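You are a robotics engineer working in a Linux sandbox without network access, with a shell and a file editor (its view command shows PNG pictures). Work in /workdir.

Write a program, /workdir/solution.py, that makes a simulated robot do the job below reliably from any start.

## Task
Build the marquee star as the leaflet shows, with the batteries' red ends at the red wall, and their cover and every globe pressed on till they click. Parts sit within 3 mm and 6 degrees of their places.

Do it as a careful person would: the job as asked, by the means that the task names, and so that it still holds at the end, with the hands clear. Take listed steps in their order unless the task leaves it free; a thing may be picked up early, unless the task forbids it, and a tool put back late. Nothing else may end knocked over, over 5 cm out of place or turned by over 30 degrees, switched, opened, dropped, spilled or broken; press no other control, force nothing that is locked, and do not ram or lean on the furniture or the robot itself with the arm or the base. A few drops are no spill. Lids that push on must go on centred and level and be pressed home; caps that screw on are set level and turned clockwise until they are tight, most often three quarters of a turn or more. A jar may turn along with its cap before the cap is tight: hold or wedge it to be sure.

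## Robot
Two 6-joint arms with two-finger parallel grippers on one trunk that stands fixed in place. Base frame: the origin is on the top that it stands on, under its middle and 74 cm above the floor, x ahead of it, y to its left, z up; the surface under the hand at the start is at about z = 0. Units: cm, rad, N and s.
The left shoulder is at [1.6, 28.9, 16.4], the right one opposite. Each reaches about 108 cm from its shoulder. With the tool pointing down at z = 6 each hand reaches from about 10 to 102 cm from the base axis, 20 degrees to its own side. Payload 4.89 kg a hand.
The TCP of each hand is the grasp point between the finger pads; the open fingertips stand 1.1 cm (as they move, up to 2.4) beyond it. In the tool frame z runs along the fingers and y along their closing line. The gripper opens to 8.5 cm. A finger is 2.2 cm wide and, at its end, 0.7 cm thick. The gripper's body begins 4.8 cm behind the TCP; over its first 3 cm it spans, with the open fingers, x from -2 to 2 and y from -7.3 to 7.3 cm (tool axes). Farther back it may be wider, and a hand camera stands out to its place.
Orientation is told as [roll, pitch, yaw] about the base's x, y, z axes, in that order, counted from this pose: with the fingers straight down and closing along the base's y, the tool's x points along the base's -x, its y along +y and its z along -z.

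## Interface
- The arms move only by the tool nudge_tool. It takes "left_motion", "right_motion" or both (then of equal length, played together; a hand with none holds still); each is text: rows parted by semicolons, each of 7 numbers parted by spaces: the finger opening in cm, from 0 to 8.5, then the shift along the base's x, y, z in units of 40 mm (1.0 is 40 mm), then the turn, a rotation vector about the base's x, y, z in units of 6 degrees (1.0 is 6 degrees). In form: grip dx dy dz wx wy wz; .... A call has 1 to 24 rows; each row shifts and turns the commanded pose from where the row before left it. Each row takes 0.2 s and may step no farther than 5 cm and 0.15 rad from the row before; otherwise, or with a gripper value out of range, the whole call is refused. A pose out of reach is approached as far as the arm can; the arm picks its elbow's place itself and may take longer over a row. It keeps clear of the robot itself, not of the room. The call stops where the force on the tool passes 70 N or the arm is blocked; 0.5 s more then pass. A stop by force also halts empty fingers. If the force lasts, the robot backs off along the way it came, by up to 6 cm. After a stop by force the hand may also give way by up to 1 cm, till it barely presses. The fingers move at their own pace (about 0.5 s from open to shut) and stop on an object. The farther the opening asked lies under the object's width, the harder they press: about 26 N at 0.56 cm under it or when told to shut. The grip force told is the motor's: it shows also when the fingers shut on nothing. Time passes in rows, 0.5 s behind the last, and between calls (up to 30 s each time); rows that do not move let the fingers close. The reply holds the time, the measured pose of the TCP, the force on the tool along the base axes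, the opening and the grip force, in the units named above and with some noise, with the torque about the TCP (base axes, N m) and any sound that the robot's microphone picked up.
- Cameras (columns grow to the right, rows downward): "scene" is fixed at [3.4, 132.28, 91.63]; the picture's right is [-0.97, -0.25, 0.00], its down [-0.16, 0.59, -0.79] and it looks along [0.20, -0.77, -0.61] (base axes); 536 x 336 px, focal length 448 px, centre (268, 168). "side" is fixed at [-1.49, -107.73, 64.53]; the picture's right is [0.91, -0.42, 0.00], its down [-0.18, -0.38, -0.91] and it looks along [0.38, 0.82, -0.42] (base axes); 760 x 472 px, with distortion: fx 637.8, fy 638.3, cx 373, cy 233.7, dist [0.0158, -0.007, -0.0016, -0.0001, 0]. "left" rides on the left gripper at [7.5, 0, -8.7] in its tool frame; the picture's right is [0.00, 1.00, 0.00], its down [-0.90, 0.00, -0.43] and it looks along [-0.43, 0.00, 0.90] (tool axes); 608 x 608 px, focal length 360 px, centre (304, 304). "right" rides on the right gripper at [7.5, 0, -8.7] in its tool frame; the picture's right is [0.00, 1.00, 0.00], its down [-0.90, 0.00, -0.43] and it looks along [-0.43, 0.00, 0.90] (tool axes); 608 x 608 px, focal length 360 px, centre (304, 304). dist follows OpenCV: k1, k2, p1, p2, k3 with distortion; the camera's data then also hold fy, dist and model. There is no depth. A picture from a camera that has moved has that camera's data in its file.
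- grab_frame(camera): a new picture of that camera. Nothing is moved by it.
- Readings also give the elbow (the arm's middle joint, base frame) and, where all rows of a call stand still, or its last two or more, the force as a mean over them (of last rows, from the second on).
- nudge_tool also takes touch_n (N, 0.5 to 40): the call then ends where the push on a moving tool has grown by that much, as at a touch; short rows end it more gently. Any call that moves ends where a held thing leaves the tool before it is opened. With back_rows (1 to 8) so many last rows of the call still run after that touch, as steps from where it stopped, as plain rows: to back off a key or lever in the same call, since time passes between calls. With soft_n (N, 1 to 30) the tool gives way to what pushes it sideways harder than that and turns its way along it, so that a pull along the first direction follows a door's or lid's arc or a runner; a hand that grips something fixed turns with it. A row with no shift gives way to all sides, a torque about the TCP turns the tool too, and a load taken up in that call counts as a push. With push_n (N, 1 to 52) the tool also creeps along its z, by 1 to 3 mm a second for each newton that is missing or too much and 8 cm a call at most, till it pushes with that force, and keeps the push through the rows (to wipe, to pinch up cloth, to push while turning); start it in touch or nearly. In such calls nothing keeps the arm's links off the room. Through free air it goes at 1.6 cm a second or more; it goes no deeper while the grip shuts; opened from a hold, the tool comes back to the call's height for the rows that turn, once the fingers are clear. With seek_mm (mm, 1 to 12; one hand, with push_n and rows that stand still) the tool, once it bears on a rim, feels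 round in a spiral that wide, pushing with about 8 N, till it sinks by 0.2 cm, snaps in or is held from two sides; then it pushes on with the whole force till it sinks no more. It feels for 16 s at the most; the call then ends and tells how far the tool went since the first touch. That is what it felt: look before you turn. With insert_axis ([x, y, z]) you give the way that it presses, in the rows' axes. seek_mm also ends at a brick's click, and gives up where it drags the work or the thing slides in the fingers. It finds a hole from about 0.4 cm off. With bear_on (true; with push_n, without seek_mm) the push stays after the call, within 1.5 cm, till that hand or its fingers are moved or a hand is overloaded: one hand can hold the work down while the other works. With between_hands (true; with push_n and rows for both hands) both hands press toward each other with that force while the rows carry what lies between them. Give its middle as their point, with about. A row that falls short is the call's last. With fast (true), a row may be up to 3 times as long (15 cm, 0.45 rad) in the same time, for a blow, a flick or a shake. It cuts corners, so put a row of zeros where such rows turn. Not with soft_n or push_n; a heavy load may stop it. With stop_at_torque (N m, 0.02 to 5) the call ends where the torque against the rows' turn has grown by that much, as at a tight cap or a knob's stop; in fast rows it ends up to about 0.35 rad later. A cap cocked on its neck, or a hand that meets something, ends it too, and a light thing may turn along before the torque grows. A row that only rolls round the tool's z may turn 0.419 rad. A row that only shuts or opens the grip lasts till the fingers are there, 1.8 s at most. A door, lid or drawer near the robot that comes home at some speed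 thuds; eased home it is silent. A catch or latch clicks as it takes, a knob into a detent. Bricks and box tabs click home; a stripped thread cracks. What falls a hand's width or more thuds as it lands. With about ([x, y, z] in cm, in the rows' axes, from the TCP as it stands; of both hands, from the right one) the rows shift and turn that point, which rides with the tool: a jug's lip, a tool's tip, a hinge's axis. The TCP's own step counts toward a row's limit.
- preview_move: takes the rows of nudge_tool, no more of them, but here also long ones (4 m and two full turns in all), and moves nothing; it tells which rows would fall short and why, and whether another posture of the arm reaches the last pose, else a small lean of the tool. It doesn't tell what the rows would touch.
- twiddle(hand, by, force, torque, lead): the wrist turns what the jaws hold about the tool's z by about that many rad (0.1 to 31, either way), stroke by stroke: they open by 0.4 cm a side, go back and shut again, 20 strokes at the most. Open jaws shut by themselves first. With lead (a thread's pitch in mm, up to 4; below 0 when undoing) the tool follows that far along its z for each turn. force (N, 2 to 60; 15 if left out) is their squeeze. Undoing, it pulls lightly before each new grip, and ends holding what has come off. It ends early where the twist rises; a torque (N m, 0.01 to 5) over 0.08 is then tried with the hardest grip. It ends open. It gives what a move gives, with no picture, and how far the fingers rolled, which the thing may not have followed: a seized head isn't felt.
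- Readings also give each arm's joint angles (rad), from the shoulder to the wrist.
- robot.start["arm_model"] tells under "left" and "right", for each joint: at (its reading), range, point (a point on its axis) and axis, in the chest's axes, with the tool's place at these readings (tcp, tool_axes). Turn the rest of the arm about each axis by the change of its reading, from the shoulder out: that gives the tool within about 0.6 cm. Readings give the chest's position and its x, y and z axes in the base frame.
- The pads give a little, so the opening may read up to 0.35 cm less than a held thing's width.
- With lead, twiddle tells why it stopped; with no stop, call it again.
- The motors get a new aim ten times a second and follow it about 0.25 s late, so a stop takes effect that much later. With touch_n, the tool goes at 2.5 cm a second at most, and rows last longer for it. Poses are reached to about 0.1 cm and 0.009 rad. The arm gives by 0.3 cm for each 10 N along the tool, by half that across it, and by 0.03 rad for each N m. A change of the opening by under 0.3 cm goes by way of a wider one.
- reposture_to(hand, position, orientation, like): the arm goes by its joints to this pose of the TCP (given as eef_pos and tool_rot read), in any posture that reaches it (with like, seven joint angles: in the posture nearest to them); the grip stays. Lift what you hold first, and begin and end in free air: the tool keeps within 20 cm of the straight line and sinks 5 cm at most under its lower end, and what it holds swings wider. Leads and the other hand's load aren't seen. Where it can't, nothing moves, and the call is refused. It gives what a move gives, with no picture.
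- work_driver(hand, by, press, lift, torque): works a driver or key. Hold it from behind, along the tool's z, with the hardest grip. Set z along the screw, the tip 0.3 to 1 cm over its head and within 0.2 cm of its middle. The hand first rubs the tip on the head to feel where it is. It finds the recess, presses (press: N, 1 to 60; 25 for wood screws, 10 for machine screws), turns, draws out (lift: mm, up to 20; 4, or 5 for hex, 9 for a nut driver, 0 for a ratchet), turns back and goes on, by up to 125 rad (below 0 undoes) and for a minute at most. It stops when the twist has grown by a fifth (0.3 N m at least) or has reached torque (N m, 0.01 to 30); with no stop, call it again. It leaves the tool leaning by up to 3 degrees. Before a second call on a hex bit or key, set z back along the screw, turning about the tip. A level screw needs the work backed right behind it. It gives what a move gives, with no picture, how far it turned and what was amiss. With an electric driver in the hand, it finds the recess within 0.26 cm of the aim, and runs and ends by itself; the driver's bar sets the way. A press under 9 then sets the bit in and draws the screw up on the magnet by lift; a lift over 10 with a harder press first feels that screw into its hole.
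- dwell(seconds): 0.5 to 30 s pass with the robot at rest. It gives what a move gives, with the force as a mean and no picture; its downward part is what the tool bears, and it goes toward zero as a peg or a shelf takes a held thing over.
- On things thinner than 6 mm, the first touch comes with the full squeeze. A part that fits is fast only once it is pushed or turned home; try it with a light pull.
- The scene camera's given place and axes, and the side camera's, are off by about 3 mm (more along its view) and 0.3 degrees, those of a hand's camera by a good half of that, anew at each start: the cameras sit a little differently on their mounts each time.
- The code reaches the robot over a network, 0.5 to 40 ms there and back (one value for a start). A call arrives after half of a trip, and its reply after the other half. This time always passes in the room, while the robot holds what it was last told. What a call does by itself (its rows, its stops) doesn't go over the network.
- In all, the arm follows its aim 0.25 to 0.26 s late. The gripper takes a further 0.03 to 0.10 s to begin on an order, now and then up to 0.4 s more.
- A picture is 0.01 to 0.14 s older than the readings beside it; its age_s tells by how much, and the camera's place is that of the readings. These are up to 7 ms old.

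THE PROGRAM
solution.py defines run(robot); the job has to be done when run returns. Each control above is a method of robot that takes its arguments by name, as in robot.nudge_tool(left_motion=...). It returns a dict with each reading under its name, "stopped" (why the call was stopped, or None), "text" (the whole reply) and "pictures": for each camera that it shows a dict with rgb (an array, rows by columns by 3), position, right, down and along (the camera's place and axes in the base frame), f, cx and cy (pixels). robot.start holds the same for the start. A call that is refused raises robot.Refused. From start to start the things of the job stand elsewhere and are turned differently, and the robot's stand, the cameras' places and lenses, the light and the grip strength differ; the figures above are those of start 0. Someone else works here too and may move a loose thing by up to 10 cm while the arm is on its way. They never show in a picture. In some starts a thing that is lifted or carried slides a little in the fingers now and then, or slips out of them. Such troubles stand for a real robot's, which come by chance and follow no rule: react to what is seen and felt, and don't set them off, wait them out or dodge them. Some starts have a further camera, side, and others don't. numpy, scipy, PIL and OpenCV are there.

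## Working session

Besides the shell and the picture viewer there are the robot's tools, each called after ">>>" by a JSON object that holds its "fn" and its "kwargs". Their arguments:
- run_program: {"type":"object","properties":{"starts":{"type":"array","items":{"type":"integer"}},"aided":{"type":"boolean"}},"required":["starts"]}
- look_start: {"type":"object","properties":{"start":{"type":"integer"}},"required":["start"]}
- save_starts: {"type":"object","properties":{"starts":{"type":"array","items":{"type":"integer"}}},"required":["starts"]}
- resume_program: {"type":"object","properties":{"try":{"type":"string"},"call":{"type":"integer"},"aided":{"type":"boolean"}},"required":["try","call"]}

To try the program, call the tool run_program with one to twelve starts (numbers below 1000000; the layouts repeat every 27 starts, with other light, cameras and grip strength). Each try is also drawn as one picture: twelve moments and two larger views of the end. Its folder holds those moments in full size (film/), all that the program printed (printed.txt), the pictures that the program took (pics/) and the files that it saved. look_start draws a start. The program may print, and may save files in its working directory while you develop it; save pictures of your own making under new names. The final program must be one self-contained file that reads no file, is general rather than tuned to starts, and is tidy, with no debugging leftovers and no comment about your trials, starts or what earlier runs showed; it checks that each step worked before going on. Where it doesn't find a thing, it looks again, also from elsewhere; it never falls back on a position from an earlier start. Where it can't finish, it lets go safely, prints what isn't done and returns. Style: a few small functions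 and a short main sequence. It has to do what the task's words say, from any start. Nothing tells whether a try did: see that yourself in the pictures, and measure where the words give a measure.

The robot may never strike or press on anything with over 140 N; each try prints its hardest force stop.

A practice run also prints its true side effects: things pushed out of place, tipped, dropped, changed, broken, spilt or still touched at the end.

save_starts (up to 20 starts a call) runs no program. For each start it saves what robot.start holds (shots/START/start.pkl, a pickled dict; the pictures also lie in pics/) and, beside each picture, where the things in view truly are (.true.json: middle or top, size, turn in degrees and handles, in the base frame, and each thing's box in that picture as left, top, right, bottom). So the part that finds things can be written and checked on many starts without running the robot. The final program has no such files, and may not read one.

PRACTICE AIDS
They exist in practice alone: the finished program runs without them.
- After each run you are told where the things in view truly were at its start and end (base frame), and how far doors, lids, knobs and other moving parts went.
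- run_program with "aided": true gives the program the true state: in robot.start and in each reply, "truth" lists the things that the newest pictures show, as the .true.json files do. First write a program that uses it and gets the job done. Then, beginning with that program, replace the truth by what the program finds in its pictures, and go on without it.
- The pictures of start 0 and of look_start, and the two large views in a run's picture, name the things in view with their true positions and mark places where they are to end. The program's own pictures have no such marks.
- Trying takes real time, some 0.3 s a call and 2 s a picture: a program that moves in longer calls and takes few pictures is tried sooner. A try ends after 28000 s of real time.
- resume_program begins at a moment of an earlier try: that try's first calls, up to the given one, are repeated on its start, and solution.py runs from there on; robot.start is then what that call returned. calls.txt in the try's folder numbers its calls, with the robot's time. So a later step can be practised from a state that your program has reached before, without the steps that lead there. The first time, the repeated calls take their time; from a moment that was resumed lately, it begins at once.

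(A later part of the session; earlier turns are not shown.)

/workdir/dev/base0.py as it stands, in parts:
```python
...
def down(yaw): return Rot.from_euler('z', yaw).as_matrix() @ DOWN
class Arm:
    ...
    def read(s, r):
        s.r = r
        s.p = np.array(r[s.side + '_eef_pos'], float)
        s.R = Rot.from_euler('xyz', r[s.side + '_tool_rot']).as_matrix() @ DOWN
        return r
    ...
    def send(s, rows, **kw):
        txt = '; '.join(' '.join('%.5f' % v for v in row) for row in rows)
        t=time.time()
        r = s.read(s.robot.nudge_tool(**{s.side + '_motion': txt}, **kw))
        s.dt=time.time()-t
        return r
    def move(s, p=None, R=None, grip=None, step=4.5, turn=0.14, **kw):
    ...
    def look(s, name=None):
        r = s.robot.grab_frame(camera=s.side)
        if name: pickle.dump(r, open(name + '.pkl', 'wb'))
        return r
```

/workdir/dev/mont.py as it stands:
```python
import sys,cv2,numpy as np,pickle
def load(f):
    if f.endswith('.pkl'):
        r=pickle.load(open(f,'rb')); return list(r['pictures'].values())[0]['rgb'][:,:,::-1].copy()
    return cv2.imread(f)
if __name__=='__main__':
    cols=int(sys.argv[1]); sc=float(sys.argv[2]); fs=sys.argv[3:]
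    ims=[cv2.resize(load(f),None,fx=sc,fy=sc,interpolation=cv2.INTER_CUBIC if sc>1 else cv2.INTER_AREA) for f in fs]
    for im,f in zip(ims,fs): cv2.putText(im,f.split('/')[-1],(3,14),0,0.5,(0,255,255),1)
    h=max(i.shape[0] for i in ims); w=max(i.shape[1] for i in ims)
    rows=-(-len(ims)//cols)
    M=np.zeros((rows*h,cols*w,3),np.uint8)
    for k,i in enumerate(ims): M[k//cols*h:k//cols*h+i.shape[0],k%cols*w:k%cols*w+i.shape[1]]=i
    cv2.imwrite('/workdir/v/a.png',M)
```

View /workdir/v/a.png

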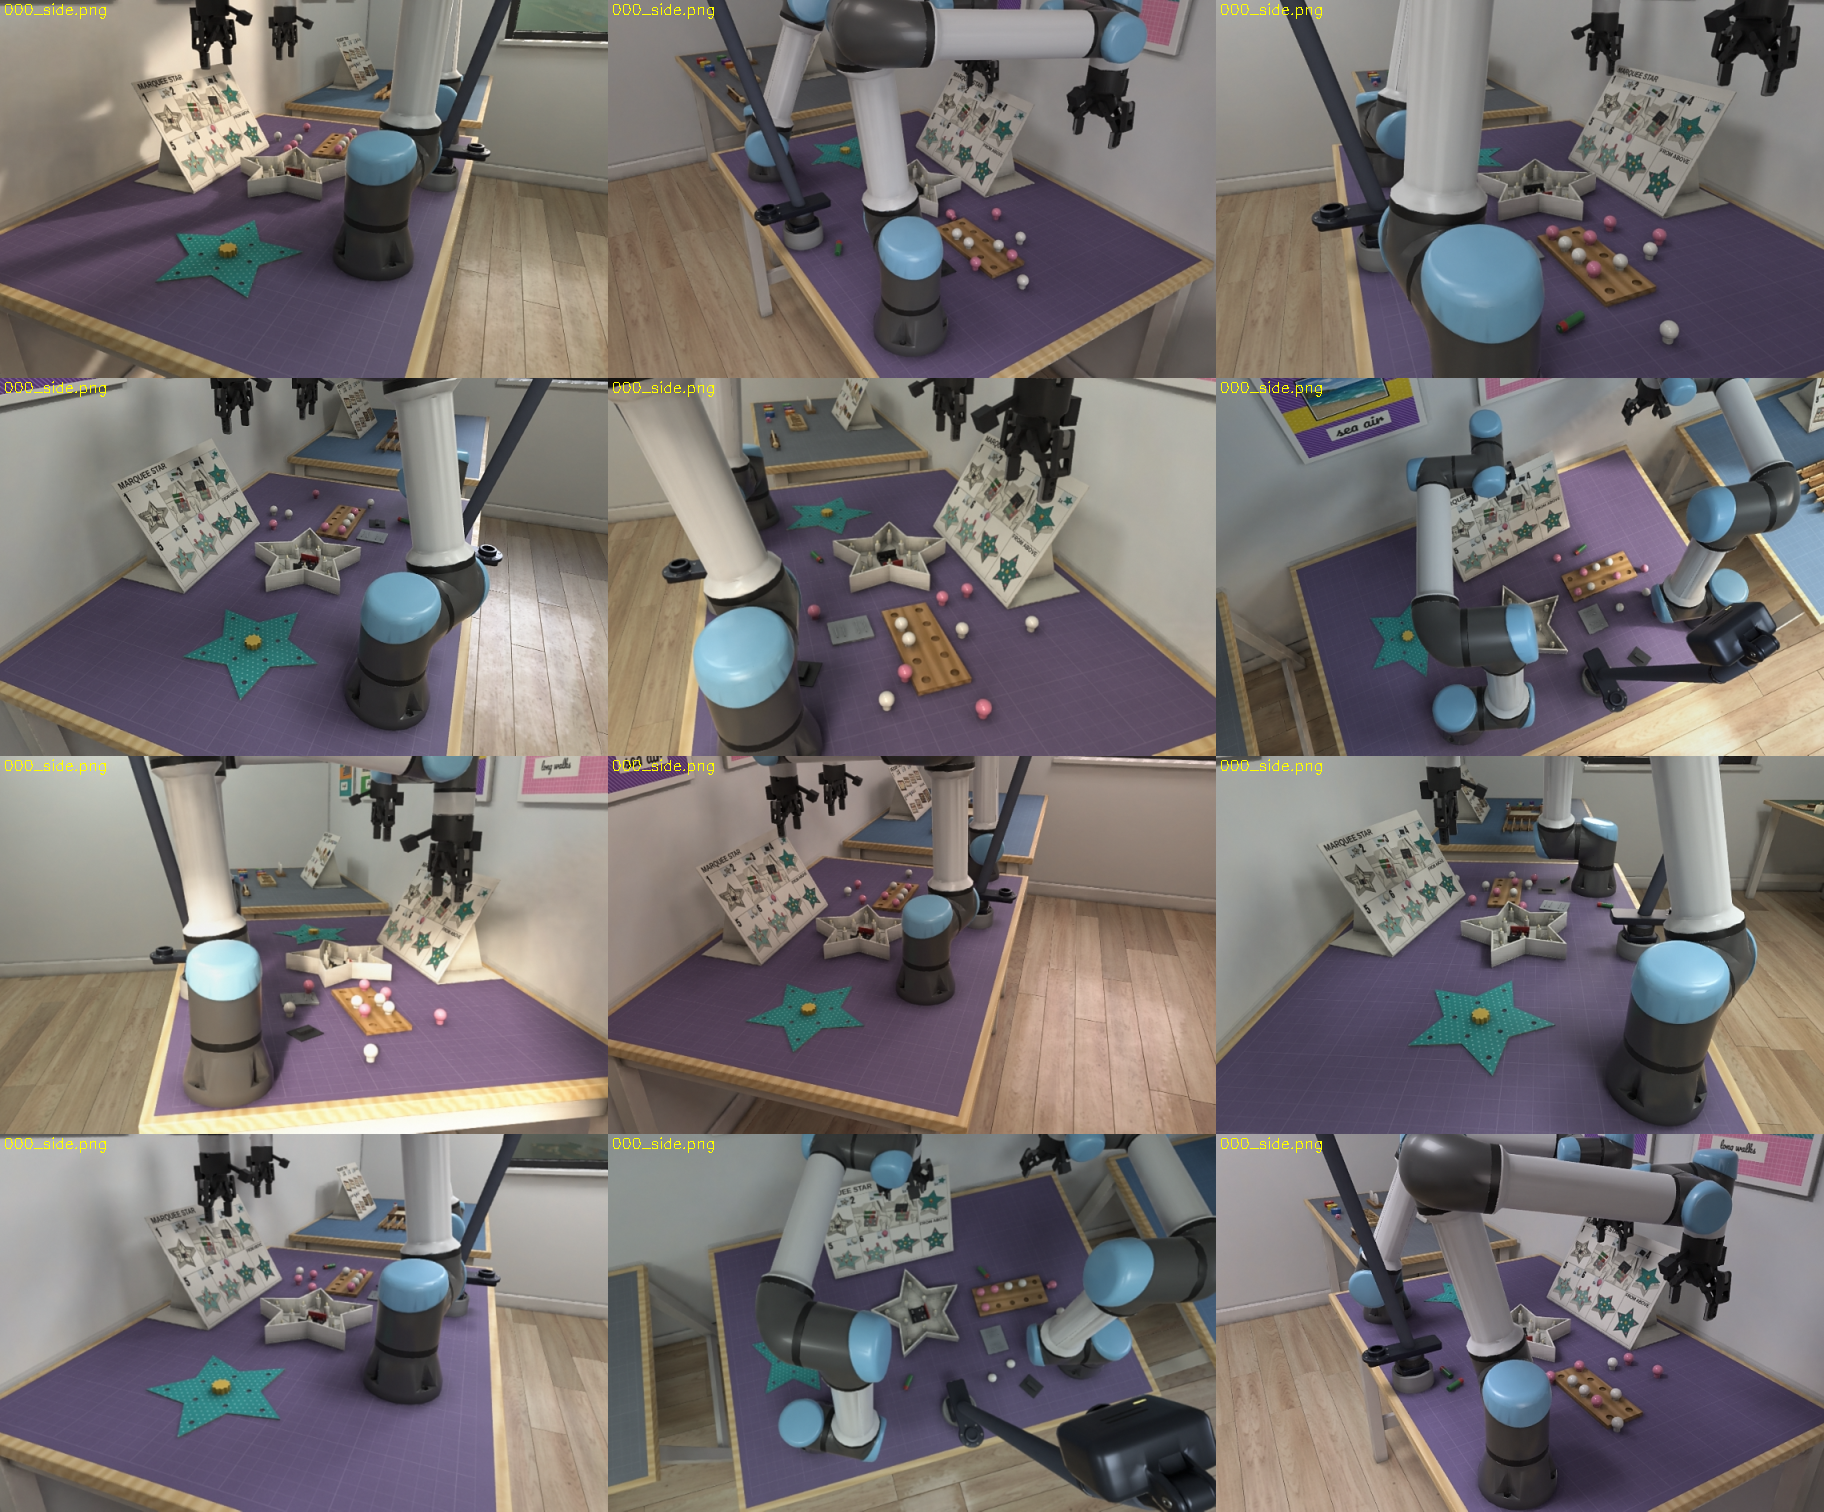

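```bash
cd /workdir; cat > dev/e2.py <<'E'
def show(a, tag):
    print(tag, a.r['t'], a.p.round(2), a.r[a.side+'_tool_rot'], a.r['stopped'])
def run(robot):
    L, R = Arm(robot, 'left'), Arm(robot, 'right')
    L.move([40, 45, 34]); 
    R.move([35, -10, 20]); show(R,'arrive')
    for i in range(3):
        R.read(robot.dwell(seconds=0.5)); show(R,'dwell')
    for i in range(3):
        R.send([[8.5,0,0,0,0,0,0]]); show(R,'zero row')
    for i in range(3):
        R.send([[8.5,0.05/4,0,0,0,0,0]]); show(R,'x+0.05')
    for i in range(3):
        R.send([[8.5,0,-0.05/4,0,0,0,0]]); show(R,'y-0.05')
    for i in range(3):
        R.send([[8.5,0,0,-0.1/4,0,0,0]]); show(R,'z-0.1')
    for i in range(4):
        R.move([35,-10,20],down(0)); show(R,'servo')
    R.move([35,10,12],down(1)); show(R,'far')
    for i in range(4):
        R.move([35,10,12],down(1)); show(R,'servo')
    R.send([[8.5,0,0,1,0,0,0]]*2+[[8.5,0,0,0,0,0,0]]*3); show(R,'up8 with rest')
    R.send([[8.5,0,0,-1,0,0,0]]*2); show(R,'down8')
    R.read(robot.dwell(seconds=0.5)); show(R,'dwell')
    # hand pictures
    R.move([35,-5,25],down(0))
    H = Rot.from_euler('x', -np.pi/2+0.2).as_matrix() @ down(-np.pi/2)
    L.move([35, 25, 30], H); show(L,'left side'); L.look('h0')
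    R.move(R=down(np.pi/2)); L.look('h1')
    R.move(grip=3.5); L.look('h2')
    R.move(grip=1.5); L.look('h3')
    pickle.dump(R.r, open('h3r.pkl','wb'))
    R.move(R=down(0)); L.look('h4')
    pickle.dump(R.r, open('h4r.pkl','wb'))
    L.move([40, 45, 34], down(0))
    R.move([22,-12,22],down(0),grip=8.5); R.look('p0')
    R.move([16,-12,22],down(np.pi*0.75)); R.look('p1')
    R.move([20,4,16],down(np.pi)); R.look('p2')
    R.move([30,-10,20],down(0))
    def prev(a, p, Rm):
        dp=np.array(p)-a.p; w=Rot.from_matrix(Rm@a.R.T).as_rotvec()
        rows=[[3.0,dp[0]/4,dp[1]/4,0,*(np.degrees(w)/6)],[3.0,0,0,dp[2]/4,0,0,0]]
        t=time.time()
        r=robot.preview_move(**{a.side+'_motion':'; '.join(' '.join('%.4f'%v for v in row) for row in rows)})
        print(a.side,p,np.degrees(w).round(),round(time.time()-t,2),r['text'],[k for k in r if k not in('text','truth')])
    for p,y in (([8.5,-0.7,2],0),([8.5,-0.7,2],3),([8.5,-0.7,2],1.57),([11,0,2],3),([6.9,-7.2,2],1.57),([6.9,-7.2,2],-1.57),([15.6,-32.2,2],0),([15.6,-32.2,2],3),([12.3,-27.2,2],3),([20,-28,2],3),([20,-28,2],0),([0.9,-15.4,2],0),([24,-28,2],0)):
        prev(R,p,down(y))
    R.move([40,-45,30]); R.move([10,-85,30],down(-1.2)); show(R,'park'); print(R.r['right_joint angles'])
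    L.move([35,0,20])
    for p,y in (([8.5,-0.7,2],-3),([15.6,-32.2,2],-1.57),([15.6,-32.2,2],0),([10,-28,2],-1.57),([15.3,-49,2],-3),([14.7,-33.8,2],-2.3),([1.2,-24,2],-1.57)):
        prev(L,p,down(y))
E
cat dev/base0.py dev/e2.py > solution.py
```

```text
(no output)
```

>>> {"fn": "run_program", "kwargs": {"starts": [0]}}

```text
start 0: the program ran to its end; ended at 68 s after 71 calls; force stops 0; side effects: none; picture: runs/004_start0/film.png
truly, at the start (base frame, cm): marquee star middle [31.8, 16.0, 2.4], turned -95.0 degrees; star face middle [38.6, 56.2, 0.9], turned -85.0 degrees; green battery middle [23.9, -26.6, 0.7], turned -60.0 degrees; green battery middle [47.3, -20.2, 0.7], turned -78.0 degrees; battery cover middle [10.3, -16.7, 0.5], turned 11.0 degrees; pink globe middle [31.8, -6.7, 2.2], turned -86.0 degrees; white globe middle [32.1, -11.5, 2.2], turned -86.0 degrees; pink globe middle [27.3, -20.2, 1.2], turned -164.0 degrees; white globe middle [32.4, -16.3, 2.2], turned -86.0 degrees; pink globe middle [45.7, -4.3, 1.6], turned -50.0 degrees; white globe middle [33.0, -25.9, 2.2], turned -86.0 degrees; pink globe middle [45.9, -12.5, 1.6], turned -93.0 degrees; white globe middle [38.2, -20.7, 2.2], turned -86.0 degrees; pink globe middle [43.7, -31.2, 1.6], turned 151.0 degrees; white globe middle [37.9, -15.9, 2.2], turned -86.0 degrees; star leaflet middle [64.0, 2.3, 13.3], turned -80.0 degrees
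truly, at the end (base frame, cm): marquee star middle [31.8, 16.0, 2.4], turned -95.0 degrees; star face middle [38.6, 56.2, 0.9], turned -85.0 degrees; green battery middle [23.9, -26.6, 0.7], turned -60.0 degrees; green battery middle [47.3, -20.2, 0.7], turned -78.0 degrees; battery cover middle [10.3, -16.7, 0.5], turned 11.0 degrees; pink globe middle [31.8, -6.7, 2.2], turned -86.0 degrees; white globe middle [32.1, -11.5, 2.2], turned -86.0 degrees; pink globe middle [27.3, -20.2, 1.2], turned -164.0 degrees; white globe middle [32.4, -16.3, 2.2], turned -86.0 degrees; pink globe middle [45.7, -4.3, 1.6], turned -50.0 degrees; white globe middle [33.0, -25.9, 2.2], turned -86.0 degrees; pink globe middle [45.9, -12.5, 1.6], turned -93.0 degrees; white globe middle [38.2, -20.7, 2.2], turned -86.0 degrees; pink globe middle [43.7, -31.2, 1.6], turned 151.0 degrees; white globe middle [37.9, -15.9, 2.2], turned -86.0 degrees; battery rest middle [23.1, -8.0, 0.5], turned -90.0 degrees
, 'pictures']
right [20, -28, 2] [ 0. -0. -0.] 0.3 right hand would fall short: row 2 (row 2: the arm would meet the robot's body; short by 12.2 cm and 0.0 rad; no clear posture reaches the last pose from here; it does with the tool turned by [-0.192, 0.192, 0.0] rad about the base axes) ['stopped', 'right hand would fall short', 'pictures']
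right [0.9, -15.4, 2] [ 0. -0. -0.] 0.23 every row is in reach ['stopped', 'every row is in reach', 'pictures']
right [24, -28, 2] [ 0. -0. -0.] 0.25 right hand would fall short: row 2 (row 2: the arm would meet the robot's body; short by 3.1 cm and 0.0 rad; no clear posture reaches the last pose from here; it does with the tool turned by [-0.262, 0.0, 0.0] rad about the base axes) ['stopped', 'right hand would fall short', 'pictures']
park 63.9 [ 10.26 -84.83  29.73] [-0.002, -0.006, -1.204] None
[-1.789, -0.195, 0.0, 1.874, 1.684, 1.569, -0.585]
left [8.5, -0.7, 2] [  -0.   -0. -172.] 0.27 every row is in reach ['stopped', 'every row is in reach', 'pictures']
left [15.6, -32.2, 2] [ -0.  -0. -90.] 0.41 left hand would fall short: row 1, 2 (row 1: the arm would meet the other arm; short by 4.1 cm and 0.175 rad; no clear posture reaches the last pose from here; it does with the tool turned by [-0.262, 0.0, 0.0] rad about the base axes) ['stopped', 'left hand would fall short', 'pictures']
left [15.6, -32.2, 2] [ 0.  0. -0.] 0.33 left hand would fall short: row 1, 2 (row 1: the arm would meet the other arm; short by 4.2 cm and 0.0 rad; no clear posture reaches the last pose from here; it does with the tool turned by [-0.262, 0.0, 0.0] rad about the base axes) ['stopped', 'left hand would fall short', 'pictures']
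left [10, -28, 2] [ -0.  -0. -90.] 0.21 every row is in reach ['stopped', 'every row is in reach', 'pictures']
left [15.3, -49, 2] [  -0.   -0. -172.] 0.62 left hand would fall short: row 1, 2 (row 1: the arm would meet the other arm; short by 22.4 cm and 1.274 rad; no clear posture reaches the last pose from here) ['stopped', 'left hand would fall short', 'pictures']
left [14.7, -33.8, 2] [  -0.   -0. -132.] 0.37 left hand would fall short: row 1, 2 (row 1: the arm would meet the other arm; short by 6.1 cm and 0.349 rad; no clear posture reaches the last pose from here; it does with the tool turned by [-0.262, -0.017, 0.0] rad about the base axes) ['stopped', 'left hand would fall short', 'pictures']
left [1.2, -24, 2] [ -0.  -0. -90.] 0.25 every row is in reach ['stopped', 'every row is in reach', 'pictures']
```

```bash
cd /workdir/runs/004_start0; cut -c1-260 printed.txt | head -42; python3 ../../dev/mont.py 3 1 h0.pkl h1.pkl h2.pkl h3.pkl p1.pkl p2.pkl
```

```text
arrive 4.6 [ 35.02 -10.1   20.26] [-0.006, -0.002, 0.0] None
dwell 5.6 [ 35.04 -10.15  20.29] [0.0, 0.0, 0.0] None
dwell 6.6 [ 35.05 -10.15  20.29] [0.0, 0.0, 0.0] None
dwell 7.7 [ 35.05 -10.15  20.29] [0.0, 0.0, 0.0] None
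zero row 8.4 [ 35.05 -10.15  20.29] [0.0, 0.0, 0.0] None
zero row 9.1 [ 35.05 -10.15  20.29] [0.0, 0.0, 0.0] None
zero row 9.9 [ 35.05 -10.15  20.29] [0.0, 0.0, 0.0] None
x+0.05 10.6 [ 35.04 -10.13  20.17] [0.0, 0.0, 0.0] None
x+0.05 11.3 [ 35.12 -10.1   20.18] [0.0, 0.0, 0.0] None
x+0.05 12.1 [ 35.18 -10.11  20.13] [0.0, 0.0, 0.0] None
y-0.05 12.8 [ 35.18 -10.1   20.13] [0.0, 0.0, 0.0] None
y-0.05 13.5 [ 35.18 -10.1   20.13] [0.0, 0.0, 0.0] None
y-0.05 14.3 [ 35.19 -10.19  20.12] [0.0, 0.0, 0.0] None
z-0.1 15.0 [ 35.2  -10.2   20.04] [0.0, 0.0, 0.0] None
z-0.1 15.7 [ 35.2  -10.21  19.92] [0.0, 0.0, 0.0] None
z-0.1 16.5 [ 35.23 -10.19  19.83] [0.0, 0.0, 0.0] None
servo 17.2 [34.97 -9.99 19.96] [0.0, 0.0, 0.0] None
servo 18.0 [34.97 -9.98 19.95] [0.0, 0.0, 0.0] None
servo 18.7 [ 34.99 -10.08  19.96] [0.0, 0.0, 0.0] None
servo 19.4 [ 34.98 -10.    20.07] [0.0, 0.0, 0.0] None
far 21.7 [35.05 10.27 11.94] [0.002, 0.0, 0.996] None
servo 22.4 [35.01 10.   11.92] [0.0, 0.002, 0.998] None
servo 23.1 [34.91  9.89 12.04] [0.0, 0.002, 1.007] None
servo 23.9 [35.02  9.98 12.02] [-0.005, -0.005, 0.998] None
servo 24.6 [34.89  9.97 12.03] [0.0, 0.002, 0.998] None
up8 with rest 26.1 [34.98  9.86 19.97] [0.0, 0.002, 0.998] None
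down8 27.1 [35.02  9.79 12.09] [0.002, 0.002, 0.998] None
dwell 28.1 [35.    9.78 12.06] [0.0, 0.002, 0.998] None
left side 33.9 [34.93 24.92 29.96] [0.004, -1.37, -1.571] None
right [8.5, -0.7, 2] [ 0. -0. -0.] 0.66 right hand would fall short: row 2 (row 2: the arm would meet the robot's body; short by 10.6 cm and 0.0 rad; no clear posture reaches the last pose from here; it does with the tool turned by [-0.192, 0.192, 0.0] rad abo
right [8.5, -0.7, 2] [  1.   0. 172.] 0.24 every row is in reach ['stopped', 'every row is in reach', 'pictures']
right [8.5, -0.7, 2] [ 1. -0. 90.] 0.38 right hand would fall short: row 2 (row 2: the arm would meet the robot's body; short by 7.7 cm and 0.0 rad; no clear posture reaches the last pose from here) ['stopped', 'right hand would fall short', 'pictures']
right [11, 0, 2] [  1.   0. 172.] 0.25 every row is in reach ['stopped', 'every row is in reach', 'pictures']
right [6.9, -7.2, 2] [ 1. -0. 90.] 0.25 every row is in reach ['stopped', 'every row is in reach', 'pictures']
right [6.9, -7.2, 2] [ -0.  -1. -90.] 0.23 every row is in reach ['stopped', 'every row is in reach', 'pictures']
right [15.6, -32.2, 2] [ 0. -0. -0.] 0.45 right hand would fall short: row 1, 2 (row 1: the arm would meet the robot's body; short by 2.5 cm and 0.0 rad; no clear posture reaches the last pose from here) ['stopped', 'right hand would fall short', 'pictures']
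right [15.6, -32.2, 2] [  1.   0. 172.] 0.42 right hand would fall short: row 1, 2 (row 1: the arm would meet the robot's body; short by 3.2 cm and 0.367 rad; no clear posture reaches the last pose from here) ['stopped', 'right hand would fall short', 'picture
right [12.3, -27.2, 2] [  1.   0. 172.] 0.43 right hand would fall short: row 1, 2 (row 1: the arm would meet the robot's body; short by 1.5 cm and 0.175 rad; no clear posture reaches the last pose from here; it does with the tool turned by [-0.419, -0.314, 0.
right [20, -28, 2] [  1.   0. 172.] 0.34 right hand would fall short: row 2 (row 2: the arm would meet the robot's body; short by 5.0 cm and 0.0 rad; another posture of the arm reaches the last pose) ['stopped', 'right hand would fall short', 'pictures']
right [20, -28, 2] [ 0. -0. -0.] 0.3 right hand would fall short: row 2 (row 2: the arm would meet the robot's body; short by 12.2 cm and 0.0 rad; no clear posture reaches the last pose from here; it does with the tool turned by [-0.192, 0.192, 0.0] rad about 
right [0.9, -15.4, 2] [ 0. -0. -0.] 0.23 every row is in reach ['stopped', 'every row is in reach', 'pictures']
right [24, -28, 2] [ 0. -0. -0.] 0.25 right hand would fall short: row 2 (row 2: the arm would meet the robot's body; short by 3.1 cm and 0.0 rad; no clear posture reaches the last pose from here; it does with the tool turned by [-0.262, 0.0, 0.0] rad about th
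```

View /workdir/v/a.png

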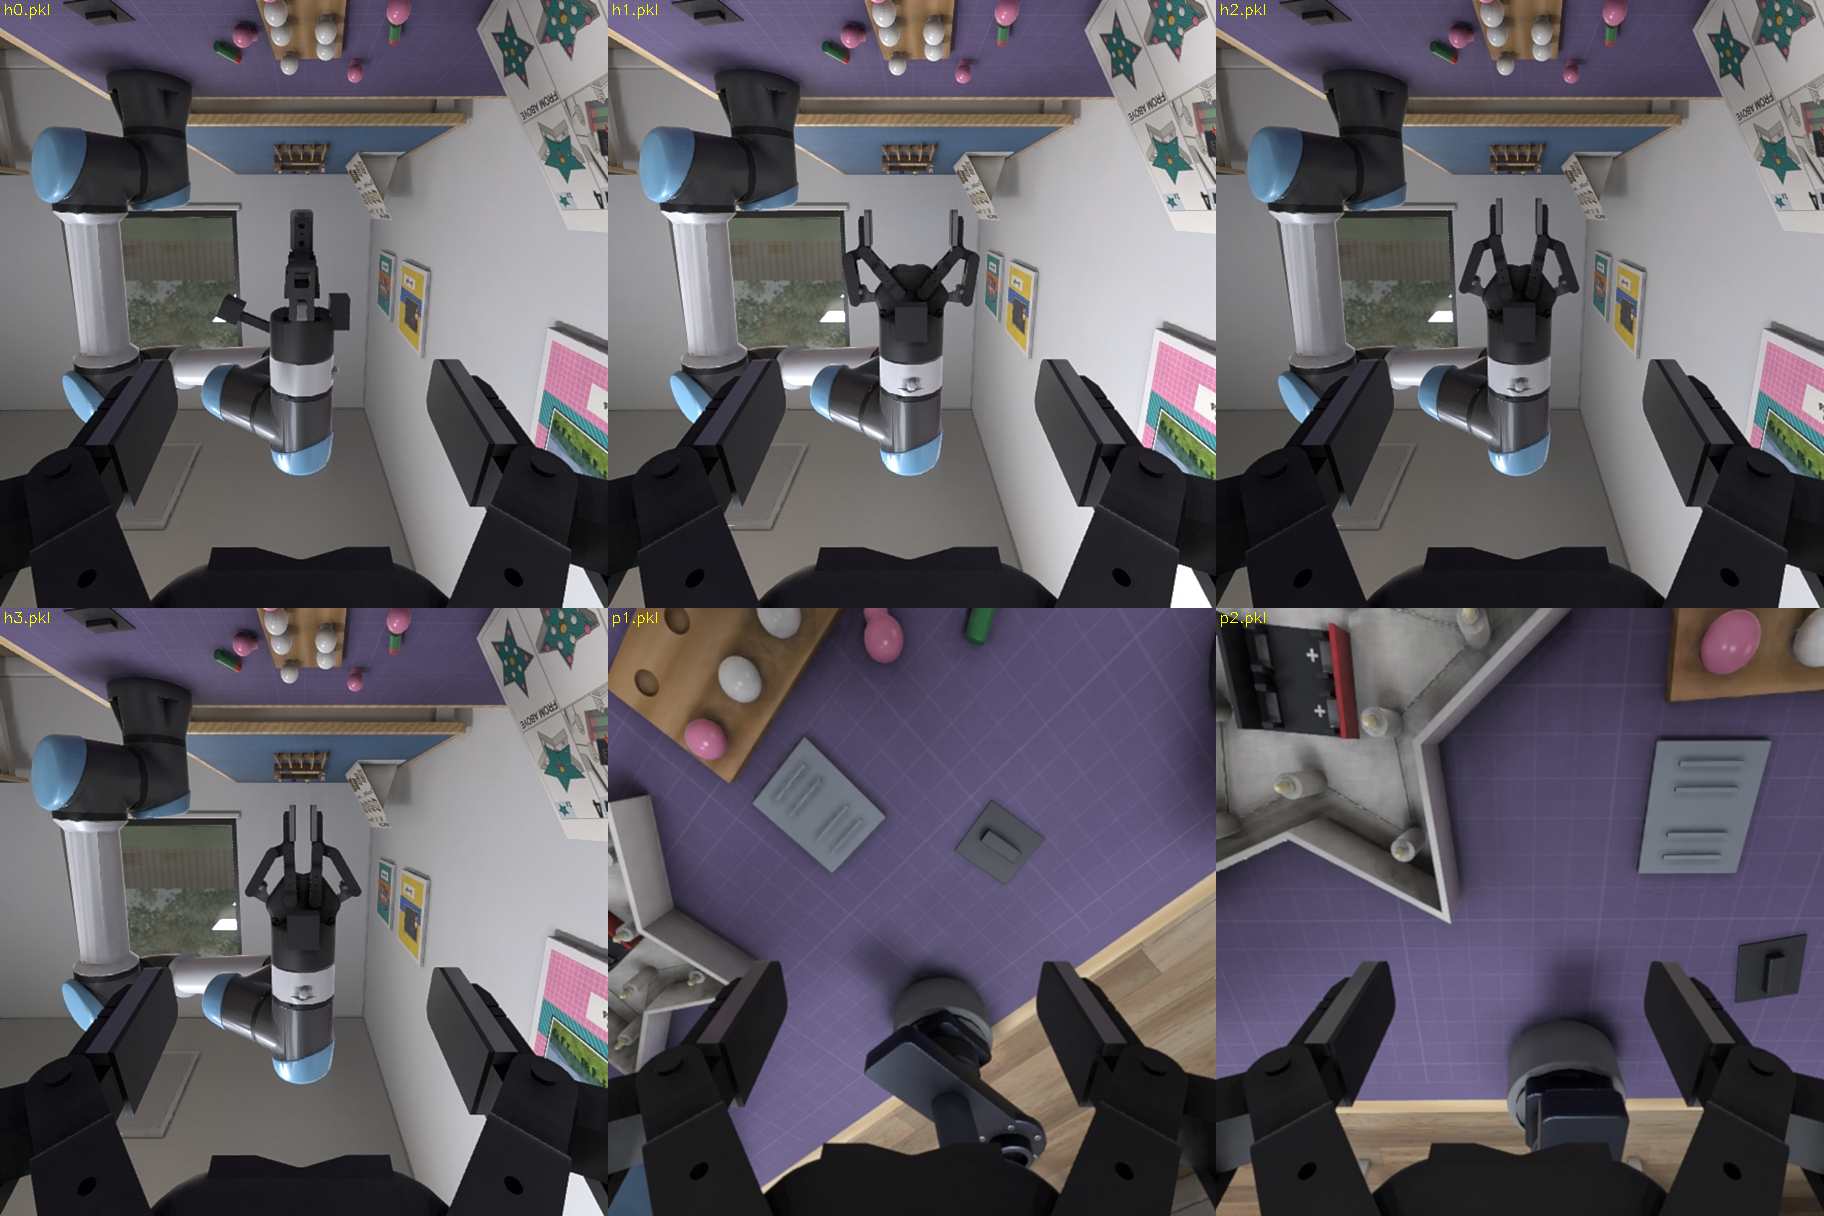

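```bash
cd /workdir; cat > dev/e3.py <<'E'
def run(robot):
    L, R = Arm(robot, 'left'), Arm(robot, 'right')
    L.move([40, 45, 34]); 
    cmd = R.p.copy()
    def go(d, n, tag, rest=0, **kw):
        nonlocal cmd
        d=np.array(d,float); cmd = cmd + d; p0=R.p.copy()
        R.send([[8.5,*(d/n/4),0,0,0]]*n+[[8.5,0,0,0,0,0,0]]*rest, **kw)
        print('%-10s'%tag, R.r['t'], 'vs sum', (R.p-cmd).round(2), 'vs step', (R.p-p0-d).round(2), R.r['right_tool_rot'], R.r['right_contact_force'], R.r['stopped'], round(R.dt,2))
    go([-20,30,-5],9,'far'); go([0,0,0],2,'rest')
    for i in range(3):
        go([0,20,0],5,'y+20'); go([0,0,0],1,'rest'); go([0,-20,0],5,'y-20'); go([0,0,0],1,'rest')
    go([0,20,-5],5,'y+20',2)
    for i in range(3):
        go([0,0,-3],1,'down fast'); go([0,0,3],1,'up fast')
    for i in range(3):
        go([0,0,-3],6,'down slow'); go([0,0,3],6,'up slow')
    for i in range(2):
        go([0,0,-3],3,'down touch',touch_n=5); go([0,0,3],3,'up')
    for i in range(8): go([0,0,-0.3],1,'z-.3')
    for i in range(10): go([0,0.03,0],1,'y+.03')
    for i in range(10): go([0,-0.03,0],1,'y-.03')
    for i in range(10): go([0.03,0,0],1,'x+.03')
    for i in range(6): go([0,0.2*(-1)**i,0],1,'y+-.2')
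    for i in range(6): go([0.2*(-1)**i,0,0],1,'x+-.2')
E
cat dev/base0.py dev/e3.py > solution.py
```

```text
(no output)
```

>>> {"fn": "run_program", "kwargs": {"starts": [0], "aided": true}}

```text
start 0: the program ran to its end; ended at 80 s after 82 calls; force stops 0; side effects: none; picture: runs/005_start0/film.png
truly, at the start (base frame, cm): marquee star middle [31.8, 16.0, 2.4], turned -95.0 degrees; star face middle [38.6, 56.2, 0.9], turned -85.0 degrees; green battery middle [23.9, -26.6, 0.7], turned -60.0 degrees; green battery middle [47.3, -20.2, 0.7], turned -78.0 degrees; battery cover middle [10.3, -16.7, 0.5], turned 11.0 degrees; pink globe middle [31.8, -6.7, 2.2], turned -86.0 degrees; white globe middle [32.1, -11.5, 2.2], turned -86.0 degrees; pink globe middle [27.3, -20.2, 1.2], turned -164.0 degrees; white globe middle [32.4, -16.3, 2.2], turned -86.0 degrees; pink globe middle [45.7, -4.3, 1.6], turned -50.0 degrees; white globe middle [33.0, -25.9, 2.2], turned -86.0 degrees; pink globe middle [45.9, -12.5, 1.6], turned -93.0 degrees; white globe middle [38.2, -20.7, 2.2], turned -86.0 degrees; pink globe middle [43.7, -31.2, 1.6], turned 151.0 degrees; white globe middle [37.9, -15.9, 2.2], turned -86.0 degrees; star leaflet middle [64.0, 2.3, 13.3], turned -80.0 degrees
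truly, at the end (base frame, cm): marquee star middle [31.8, 16.0, 2.4], turned -95.0 degrees; star face middle [38.6, 56.2, 0.9], turned -85.0 degrees; green battery middle [23.9, -26.6, 0.7], turned -60.0 degrees; green battery middle [47.3, -20.2, 0.7], turned -78.0 degrees; pink globe middle [31.8, -6.7, 2.2], turned -86.0 degrees; white globe middle [32.1, -11.5, 2.2], turned -86.0 degrees; pink globe middle [27.3, -20.2, 1.2], turned -164.0 degrees; white globe middle [32.4, -16.3, 2.2], turned -86.0 degrees; pink globe middle [45.7, -4.3, 1.6], turned -50.0 degrees; white globe middle [33.0, -25.9, 2.2], turned -86.0 degrees; pink globe middle [45.9, -12.5, 1.6], turned -93.0 degrees; white globe middle [38.2, -20.7, 2.2], turned -86.0 degrees; pink globe middle [43.7, -31.2, 1.6], turned 151.0 degrees; white globe middle [37.9, -15.9, 2.2], turned -86.0 degrees; battery rest middle [23.1, -8.0, 0.5], turned -90.0 degrees; star leaflet middle [64.0, 2.3, 13.3], turned -80.0 degrees
4.7 vs sum [-0.03 -0.01 -0.05] vs step [-0.02 -0.01  0.01] [0.0, 0.0, 0.0] [-0.4, -0.5, 0.3] None 0.53
x+.03      65.4 vs sum [ 0.03  0.02 -0.06] vs step [ 0.06  0.03 -0.01] [0.0, 0.0, 0.0] [0.6, 0.5, -0.3] None 0.54
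x+.03      66.1 vs sum [-0.    0.02 -0.06] vs step [-0.03  0.    0.  ] [0.0, 0.0, 0.0] [0.1, -0.3, -0.5] None 0.91
x+.03      66.9 vs sum [-0.03  0.02 -0.06] vs step [-0.03  0.    0.  ] [0.0, 0.0, 0.0] [-0.4, 0.2, 0.1] None 0.62
x+.03      67.6 vs sum [-0.06  0.02 -0.06] vs step [-0.03  0.    0.  ] [0.0, 0.0, 0.0] [0.1, 0.0, -0.3] None 0.51
x+.03      68.3 vs sum [ 0.03  0.03 -0.07] vs step [ 0.09  0.01 -0.01] [0.0, 0.0, 0.0] [1.9, 0.1, 0.2] None 0.5
x+.03      69.1 vs sum [ 0.02 -0.06  0.04] vs step [-0.01 -0.09  0.11] [0.0, 0.0, 0.0] [-0.6, -0.1, -0.4] None 0.5
x+.03      69.8 vs sum [-0.01 -0.05  0.04] vs step [-0.03  0.01  0.  ] [0.0, 0.0, 0.0] [-0.2, -0.3, 0.1] None 0.66
x+.03      70.5 vs sum [ 0.04 -0.04  0.03] vs step [ 0.05  0.01 -0.01] [0.0, 0.0, 0.0] [0.2, -0.3, -0.2] None 0.66
x+.03      71.3 vs sum [ 0.01 -0.04  0.03] vs step [-0.03  0.    0.  ] [0.0, 0.0, 0.0] [0.9, -0.2, -0.4] None 0.92
y+-.2      72.0 vs sum [-0.   -0.09 -0.08] vs step [-0.01 -0.05 -0.11] [0.0, 0.0, 0.0] [-0.6, -0.3, -0.6] None 0.68
y+-.2      72.8 vs sum [ 0.03 -0.07 -0.09] vs step [ 0.03  0.02 -0.01] [0.0, 0.0, 0.0] [0.3, 0.6, 0.2] None 0.62
y+-.2      73.5 vs sum [-0.01 -0.07  0.02] vs step [-0.04 -0.    0.11] [0.0, 0.0, 0.0] [0.1, 0.0, -0.6] None 0.5
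y+-.2      74.2 vs sum [ 0.01 -0.03 -0.01] vs step [ 0.02  0.04 -0.03] [0.0, 0.0, 0.0] [0.1, 0.3, 0.0] None 0.49
y+-.2      75.0 vs sum [-0.03 -0.05 -0.01] vs step [-0.04 -0.02  0.  ] [0.0, 0.0, 0.0] [0.1, -0.4, 0.4] None 0.63
y+-.2      75.7 vs sum [ 0.03 -0.02 -0.02] vs step [ 0.06  0.03 -0.01] [0.0, 0.0, 0.0] [-0.8, 0.0, 0.3] None 0.53
x+-.2      76.4 vs sum [ 0.01  0.   -0.01] vs step [-0.02  0.02  0.01] [0.0, 0.0, 0.0] [-0.5, -0.3, 0.9] None 0.94
x+-.2      77.2 vs sum [ 0.02 -0.03 -0.01] vs step [ 0.01 -0.03  0.  ] [0.0, 0.0, 0.0] [0.7, -0.8, -0.1] None 0.5
x+-.2      77.9 vs sum [ 0.01  0.01 -0.02] vs step [-0.01  0.04 -0.01] [0.0, 0.0, 0.0] [-0.5, 0.4, -0.1] None 0.58
x+-.2      78.7 vs sum [-0.02  0.06  0.08] vs step [-0.03  0.05  0.1 ] [0.0, 0.0, 0.0] [0.5, 0.0, 0.6] None 0.64
x+-.2      79.4 vs sum [ 0.01 -0.01  0.06] vs step [ 0.03 -0.07 -0.02] [0.0, 0.0, 0.0] [-0.6, -0.3, 0.7] None 0.6
x+-.2      80.1 vs sum [ 0.02 -0.05  0.07] vs step [ 0.01 -0.04  0.01] [0.0, 0.0, 0.0] [-0.8, 0.3, 0.4] None 0.64
```

```bash
cd /workdir/runs/; cat $(ls -d */ | tail -1)printed.txt | sed 's/  */ /g' | head -40
```

```text
far 5.5 vs sum [-0.11 -0.12 0.09] vs step [-0.11 -0.12 0.09] [0.0, 0.0, 0.0] [0.9, -0.1, 0.6] None 2.09
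rest 7.2 vs sum [-0.23 -0.05 0.11] vs step [-0.12 0.07 0.02] [0.0, 0.0, 0.0] [-0.3, 0.3, 0.2] None 1.5
y+20 8.7 vs sum [ 0.13 0.02 -0.09] vs step [ 0.36 0.07 -0.2 ] [-0.005, 0.0, 0.0] [1.2, 0.9, 0.0] None 0.88
rest 9.5 vs sum [ 0.11 -0.02 -0.1 ] vs step [-0.02 -0.04 -0.01] [0.0, 0.0, 0.0] [0.4, 0.0, 0.5] None 0.49
y-20 11.0 vs sum [ 0. -0.16 0.03] vs step [-0.11 -0.14 0.13] [0.007, 0.0, 0.0] [-0.3, -0.2, 0.3] None 1.22
rest 11.8 vs sum [-0.01 -0.14 -0.02] vs step [-0.01 0.02 -0.05] [0.0, 0.0, 0.0] [-0.1, 0.7, -0.3] None 1.08
y+20 13.3 vs sum [ 0.07 0.04 -0.08] vs step [ 0.08 0.18 -0.06] [-0.005, 0.0, 0.0] [0.7, -0.1, 0.6] None 1.08
rest 14.0 vs sum [ 0.11 0.01 -0.01] vs step [ 0.04 -0.03 0.07] [0.0, 0.0, 0.0] [-0.5, 0.3, -0.1] None 0.59
y-20 15.6 vs sum [ 0.06 -0.11 0.05] vs step [-0.05 -0.12 0.06] [0.007, 0.0, 0.0] [0.7, 0.3, 0.6] None 1.03
rest 16.3 vs sum [ 0.04 -0.08 0.04] vs step [-0.02 0.03 -0.01] [0.0, 0.0, 0.0] [0.6, -1.1, -0.1] None 0.57
y+20 17.8 vs sum [-0.21 -0.29 0.18] vs step [-0.25 -0.21 0.14] [-0.005, 0.0, 0.0] [0.2, 0.3, -0.5] None 1.62
rest 18.6 vs sum [-0.21 -0.32 0.21] vs step [ 0. -0.03 0.03] [0.0, 0.0, 0.0] [1.3, 1.2, -0.3] None 0.63
y-20 20.1 vs sum [-0.09 -0.15 0.04] vs step [ 0.12 0.17 -0.17] [0.005, 0.0, 0.0] [0.5, -0.9, -0.6] None 1.18
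rest 20.8 vs sum [-0.06 -0.14 0.08] vs step [0.03 0.01 0.04] [0.0, 0.0, 0.0] [-0.3, 0.5, -0.2] None 0.62
y+20 22.8 vs sum [ 0.06 -0.1 -0.1 ] vs step [ 0.12 0.04 -0.18] [0.0, 0.0, 0.0] [-0.3, 0.7, 0.5] None 1.19
down fast 23.5 vs sum [ 0.02 -0.31 -0.08] vs step [-0.04 -0.21 0.02] [0.0, 0.0, 0.0] [0.0, -0.3, 0.5] None 0.9
up fast 24.2 vs sum [ 0.06 -0.2 -0.01] vs step [0.04 0.11 0.07] [0.002, -0.001, 0.0] [0.2, 0.2, -0.3] None 0.66
down fast 25.0 vs sum [ 0.16 -0.15 0.02] vs step [0.1 0.05 0.03] [0.0, 0.0, 0.0] [-0.2, -1.0, -0.4] None 0.6
up fast 25.7 vs sum [ 0.05 0.03 -0.07] vs step [-0.11 0.18 -0.09] [0.002, -0.001, 0.0] [1.0, 1.2, 0.5] None 0.69
down fast 26.4 vs sum [-0.06 -0.05 -0.14] vs step [-0.11 -0.08 -0.07] [0.0, 0.0, 0.0] [-0.9, 0.1, 0.7] None 0.52
up fast 27.2 vs sum [-0.11 0.02 -0.05] vs step [-0.05 0.07 0.09] [0.002, -0.001, 0.0] [0.7, -0.4, -0.6] None 0.51
down slow 28.9 vs sum [-0.03 0.04 -0.05] vs step [0.08 0.02 0. ] [0.0, 0.0, 0.0] [0.0, 0.1, -0.4] None 0.96
up slow 30.6 vs sum [ 0.07 -0.04 -0.06] vs step [ 0.1 -0.08 -0.01] [0.0, 0.0, 0.0] [-0.1, -0.7, -0.1] None 1.59
down slow 32.4 vs sum [0.06 0.09 0.03] vs step [-0.01 0.13 0.09] [0.0, 0.0, 0.0] [-0.4, 0.1, -0.4] None 1.26
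up slow 34.1 vs sum [0.05 0.01 0.03] vs step [-0.01 -0.08 0. ] [0.0, 0.0, 0.0] [0.0, 0.9, -1.3] None 0.97
down slow 35.9 vs sum [-0.06 -0.01 0.02] vs step [-0.11 -0.02 -0.01] [0.0, 0.0, 0.0] [-0.6, 0.2, -0.3] None 1.63
up slow 37.6 vs sum [ 0.01 -0.01 -0.06] vs step [ 0.07 0. -0.08] [0.0, 0.0, 0.0] [-0.3, 1.2, -0.8] None 1.05
down touch 39.3 vs sum [-0.08 0.04 -0.01] vs step [-0.09 0.05 0.05] [0.0, 0.0, 0.0] [-0.1, 0.4, 0.3] None 0.97
up 40.5 vs sum [-0.02 0.01 -0.08] vs step [ 0.06 -0.03 -0.07] [0.0, 0.0, 0.0] [0.0, -0.3, 0.7] None 1.33
down touch 42.2 vs sum [ 0.02 -0.07 -0.02] vs step [ 0.04 -0.08 0.06] [0.0, 0.0, 0.0] [-0.4, 0.1, 0.0] None 1.38
up 43.3 vs sum [ 0.01 -0.06 -0.06] vs step [-0.01 0.01 -0.04] [0.0, 0.0, 0.0] [0.0, -0.4, -0.2] None 0.85
z-.3 44.1 vs sum [ 0.03 -0.06 -0.02] vs step [0.02 0. 0.04] [0.0, 0.0, 0.0] [-0.2, 0.1, 0.1] None 0.54
z-.3 44.8 vs sum [ 0.02 -0.07 -0.06] vs step [-0.01 -0.01 -0.04] [0.0, 0.0, 0.0] [-0.2, -0.5, 0.5] None 0.63
z-.3 45.5 vs sum [ 0. 0. -0.03] vs step [-0.02 0.07 0.03] [0.0, 0.0, 0.0] [-0.1, -0.2, -0.3] None 0.97
z-.3 46.3 vs sum [ 0. 0. -0.04] vs step [ 0. 0. -0.01] [0.0, 0.0, 0.0] [-0.1, -0.6, 0.9] None 0.47
z-.3 47.0 vs sum [ 0.03 0. -0.05] vs step [ 0.03 0. -0.01] [0.0, 0.0, 0.0] [0.1, -0.3, 0.1] None 0.47
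z-.3 47.7 vs sum [ 0.01 0. -0.07] vs step [-0.02 0. -0.02] [0.0, 0.0, 0.0] [-0.6, -0.4, 0.4] None 0.47
z-.3 48.5 vs sum [ 0.03 0. -0.05] vs step [0.02 0. 0.02] [0.0, 0.0, 0.0] [0.2, 0.6, -0.3] None 0.61
z-.3 49.2 vs sum [ 0.05 0.02 -0.09] vs step [ 0.02 0.02 -0.04] [0.0, 0.0, 0.0] [-0.3, -0.3, 0.3] None 0.5
y+.03 50.0 vs sum [ 0.05 -0.02 -0.08] vs step [ 0. -0.04 0.01] [0.0, 0.0, 0.0] [0.0, 1.2, 0.1] None 0.48
```

```bash
cd /workdir; cat > dev/base1.py <<'E'
import numpy as np, cv2, pickle, time
from scipy.spatial.transform import Rotation as Rot
DOWN = np.diag([-1.0, 1.0, -1.0])
def down(yaw): return Rot.from_euler('z', np.radians(yaw)).as_matrix() @ DOWN
class Arm:
    def __init__(s, robot, side):
        s.robot, s.side = robot, side
        s.read(robot.start); s.sync()
        s.grip = s.r[side+'_opening'] if s.r[side+'_gripper_force']<5 else 0
        s.grip=min(s.grip,8.5)
    def sync(s): s.cp, s.cR = s.p.copy(), s.R.copy()
    def read(s, r):
        s.r = r
        s.p = np.array(r[s.side + '_eef_pos'], float)
        s.R = Rot.from_euler('xyz', r[s.side + '_tool_rot']).as_matrix() @ DOWN
        return r
    def show(s, tag):
        r=s.r; extra=[l for l in r['text'].split('\n') if not l.startswith(('left','right','chest','t:'))]
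        print('%-12s'%tag, r['t'], s.p.round(2), 'err',(s.p-s.cp).round(2), r[s.side+'_tool_rot'], 'F',r[s.side+'_contact_force'],'o',r[s.side+'_opening'],r[s.side+'_gripper_force'], extra)
    def send(s, rows, **kw):
        txt = '; '.join(' '.join('%.5f' % v for v in row) for row in rows)
        return s.read(s.robot.nudge_tool(**{s.side + '_motion': txt}, **kw))
    def move(s, p=None, R=None, grip=None, step=4.5, turn=0.14, tag=None, **kw):
        if grip is not None: s.grip = grip
        p = s.cp if p is None else np.array(p, float)
        R = s.cR if R is None else R
        dp = p - s.cp; w = Rot.from_matrix(R @ s.cR.T).as_rotvec()
        n = int(max(1, np.ceil(np.linalg.norm(dp) / step), np.ceil(np.linalg.norm(w) / turn)))
        rows = [[s.grip, *(dp / n / 4), *(np.degrees(w) / n / 6)]] * n
        s.cp, s.cR = p.copy(), R.copy()
        for i in range(0, n, 24):
            r = s.send(rows[i:i + 24], **kw)
            if r['stopped']: break
        if tag or r['stopped']: s.show(tag or '!')
        if r['stopped'] or 'push_n' in kw: s.sync()
        return r
    def z(s, z, **kw): return s.move([*s.cp[:2], z], **kw)
    def still(s, n, tag, **kw):
        r=s.send([[s.grip,0,0,0,0,0,0]]*n, **kw); s.show(tag)
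        if r['stopped'] or 'push_n' in kw: s.sync()
        return r
    def look(s, name=None):
        r = s.robot.grab_frame(camera=s.side)
        r['reading']=s.r
        if name: pickle.dump(r, open(name + '.pkl', 'wb'))
        return r
def truth(r, name): print([(t['centre'],t['yaw'],t['tilt']) for t in r['truth'] if name in t['name']])
HUB=np.array([30.36,16.16]); A=-5.09
def star(x,y):
    a=np.radians(A); return HUB+[x*np.cos(a)-y*np.sin(a), x*np.sin(a)+y*np.cos(a)]
E
cat > dev/e4.py <<'E'
def run(robot):
    L, R = Arm(robot, 'left'), Arm(robot, 'right')
    L.move([40, 45, 34])
    R.move([40,-38,6],grip=1.5); R.z(3.2,step=1); R.z(1.5,step=.2,touch_n=3,tag='table 1.5'); R.z(4,step=.5,tag='up')
    R.move(grip=3.5); R.z(3.2,step=1); R.z(1.5,step=.2,touch_n=3,tag='table 3.5'); R.z(8,step=1,tag='up')
    for k,(p,y,x) in enumerate((([47.3,-20.2],-78,1.345),([23.9,-26.6],-60,-1.345))):
        R.move([*p,10],down(y),grip=3); R.z(2.65,step=.7,tag='at bat'); R.move(grip=0,tag='shut'); R.z(10,step=2,tag='lift'); truth(R.look('b%d_0'%k),'green')
        R.move([*star(x,0),10],down(A-90)); R.z(6,step=.7,tag='over'); truth(R.look('b%d_1'%k),'green')
        R.z(2.5,step=.25,touch_n=4,tag='touch'); truth(R.look('b%d_2'%k),'green')
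        R.still(5,'push8',push_n=8); R.still(5,'push16',push_n=16); R.still(5,'push25',push_n=25)
        truth(R.look('b%d_3'%k),'green')
        R.move(grip=2.0,tag='open'); R.z(10,step=1,tag='up'); truth(R.look('b%d_4'%k),'green')
    R.move([10.3,-16.7,10],down(11),grip=3); R.z(2.8,step=.7,tag='at cover'); R.move(grip=0,tag='shut'); R.z(10,step=2,tag='lift'); truth(R.look('c0'),'cover')
    R.move([*star(0,0),10],down(A-90)); R.z(6.5,step=.7,tag='over'); truth(R.look('c1'),'cover')
    R.z(3.5,step=.25,touch_n=4,tag='touch'); truth(R.look('c2'),'cover')
    R.still(5,'push8',push_n=8); R.still(5,'push16',push_n=16); R.still(5,'push25',push_n=25)
    R.move(grip=2.0,tag='open'); R.z(10,step=1,tag='up'); truth(R.look('c3'),'cover')
    R.move([35,-25,15],down(0))
    a=np.radians(5); c=np.array([38.6,56.2])-1.375*np.array([np.cos(a),np.sin(a)])
    L.move([*c,10],down(5),grip=5); L.look('f0'); L.z(2.8,step=.7,tag='at face'); L.move(grip=0,tag='shut'); L.z(10,step=2,tag='lift'); truth(L.look('f1'),'face')
    L.move([*star(0,0),10],down(A)); L.z(8,step=.7,tag='over'); truth(L.look('f2'),'face')
    L.z(5,step=.25,touch_n=4,tag='touch'); truth(L.look('f3'),'face')
    L.still(5,'push8',push_n=8); L.still(5,'push16',push_n=16)
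    L.move(grip=5.0,tag='open'); L.z(14,step=1,tag='up'); truth(L.look('f4'),'face')
    L.move([40,45,34])
    for k,(p,z,q) in enumerate((([32.1,-11.5],2.65,(-5.18,0)),([45.7,-4.3],2.05,(10.27,0)))):
        R.move([*p,12],down(0),grip=4); R.z(z+2.33-.6,step=.7,tag='at globe'); R.move(grip=0,tag='shut'); R.z(12,step=2,tag='lift'); truth(R.look('g%d_0'%k),'globe')
        R.move([*star(*q),12],down(0)); R.z(9.5,step=.5,tag='over'); R.look('g%d_1'%k)
        R.z(6,step=.25,touch_n=4,tag='touch'); truth(R.look('g%d_2'%k),'globe')
        R.still(5,'push8',push_n=8); R.still(5,'push16',push_n=16); R.still(5,'push25',push_n=25)
        R.look('g%d_3'%k)
        R.move(grip=3.5,tag='open'); R.z(12,step=1,tag='up'); truth(R.look('g%d_4'%k),'globe')
E
cat dev/base1.py dev/e4.py > solution.py
```

```text
(no output)
```

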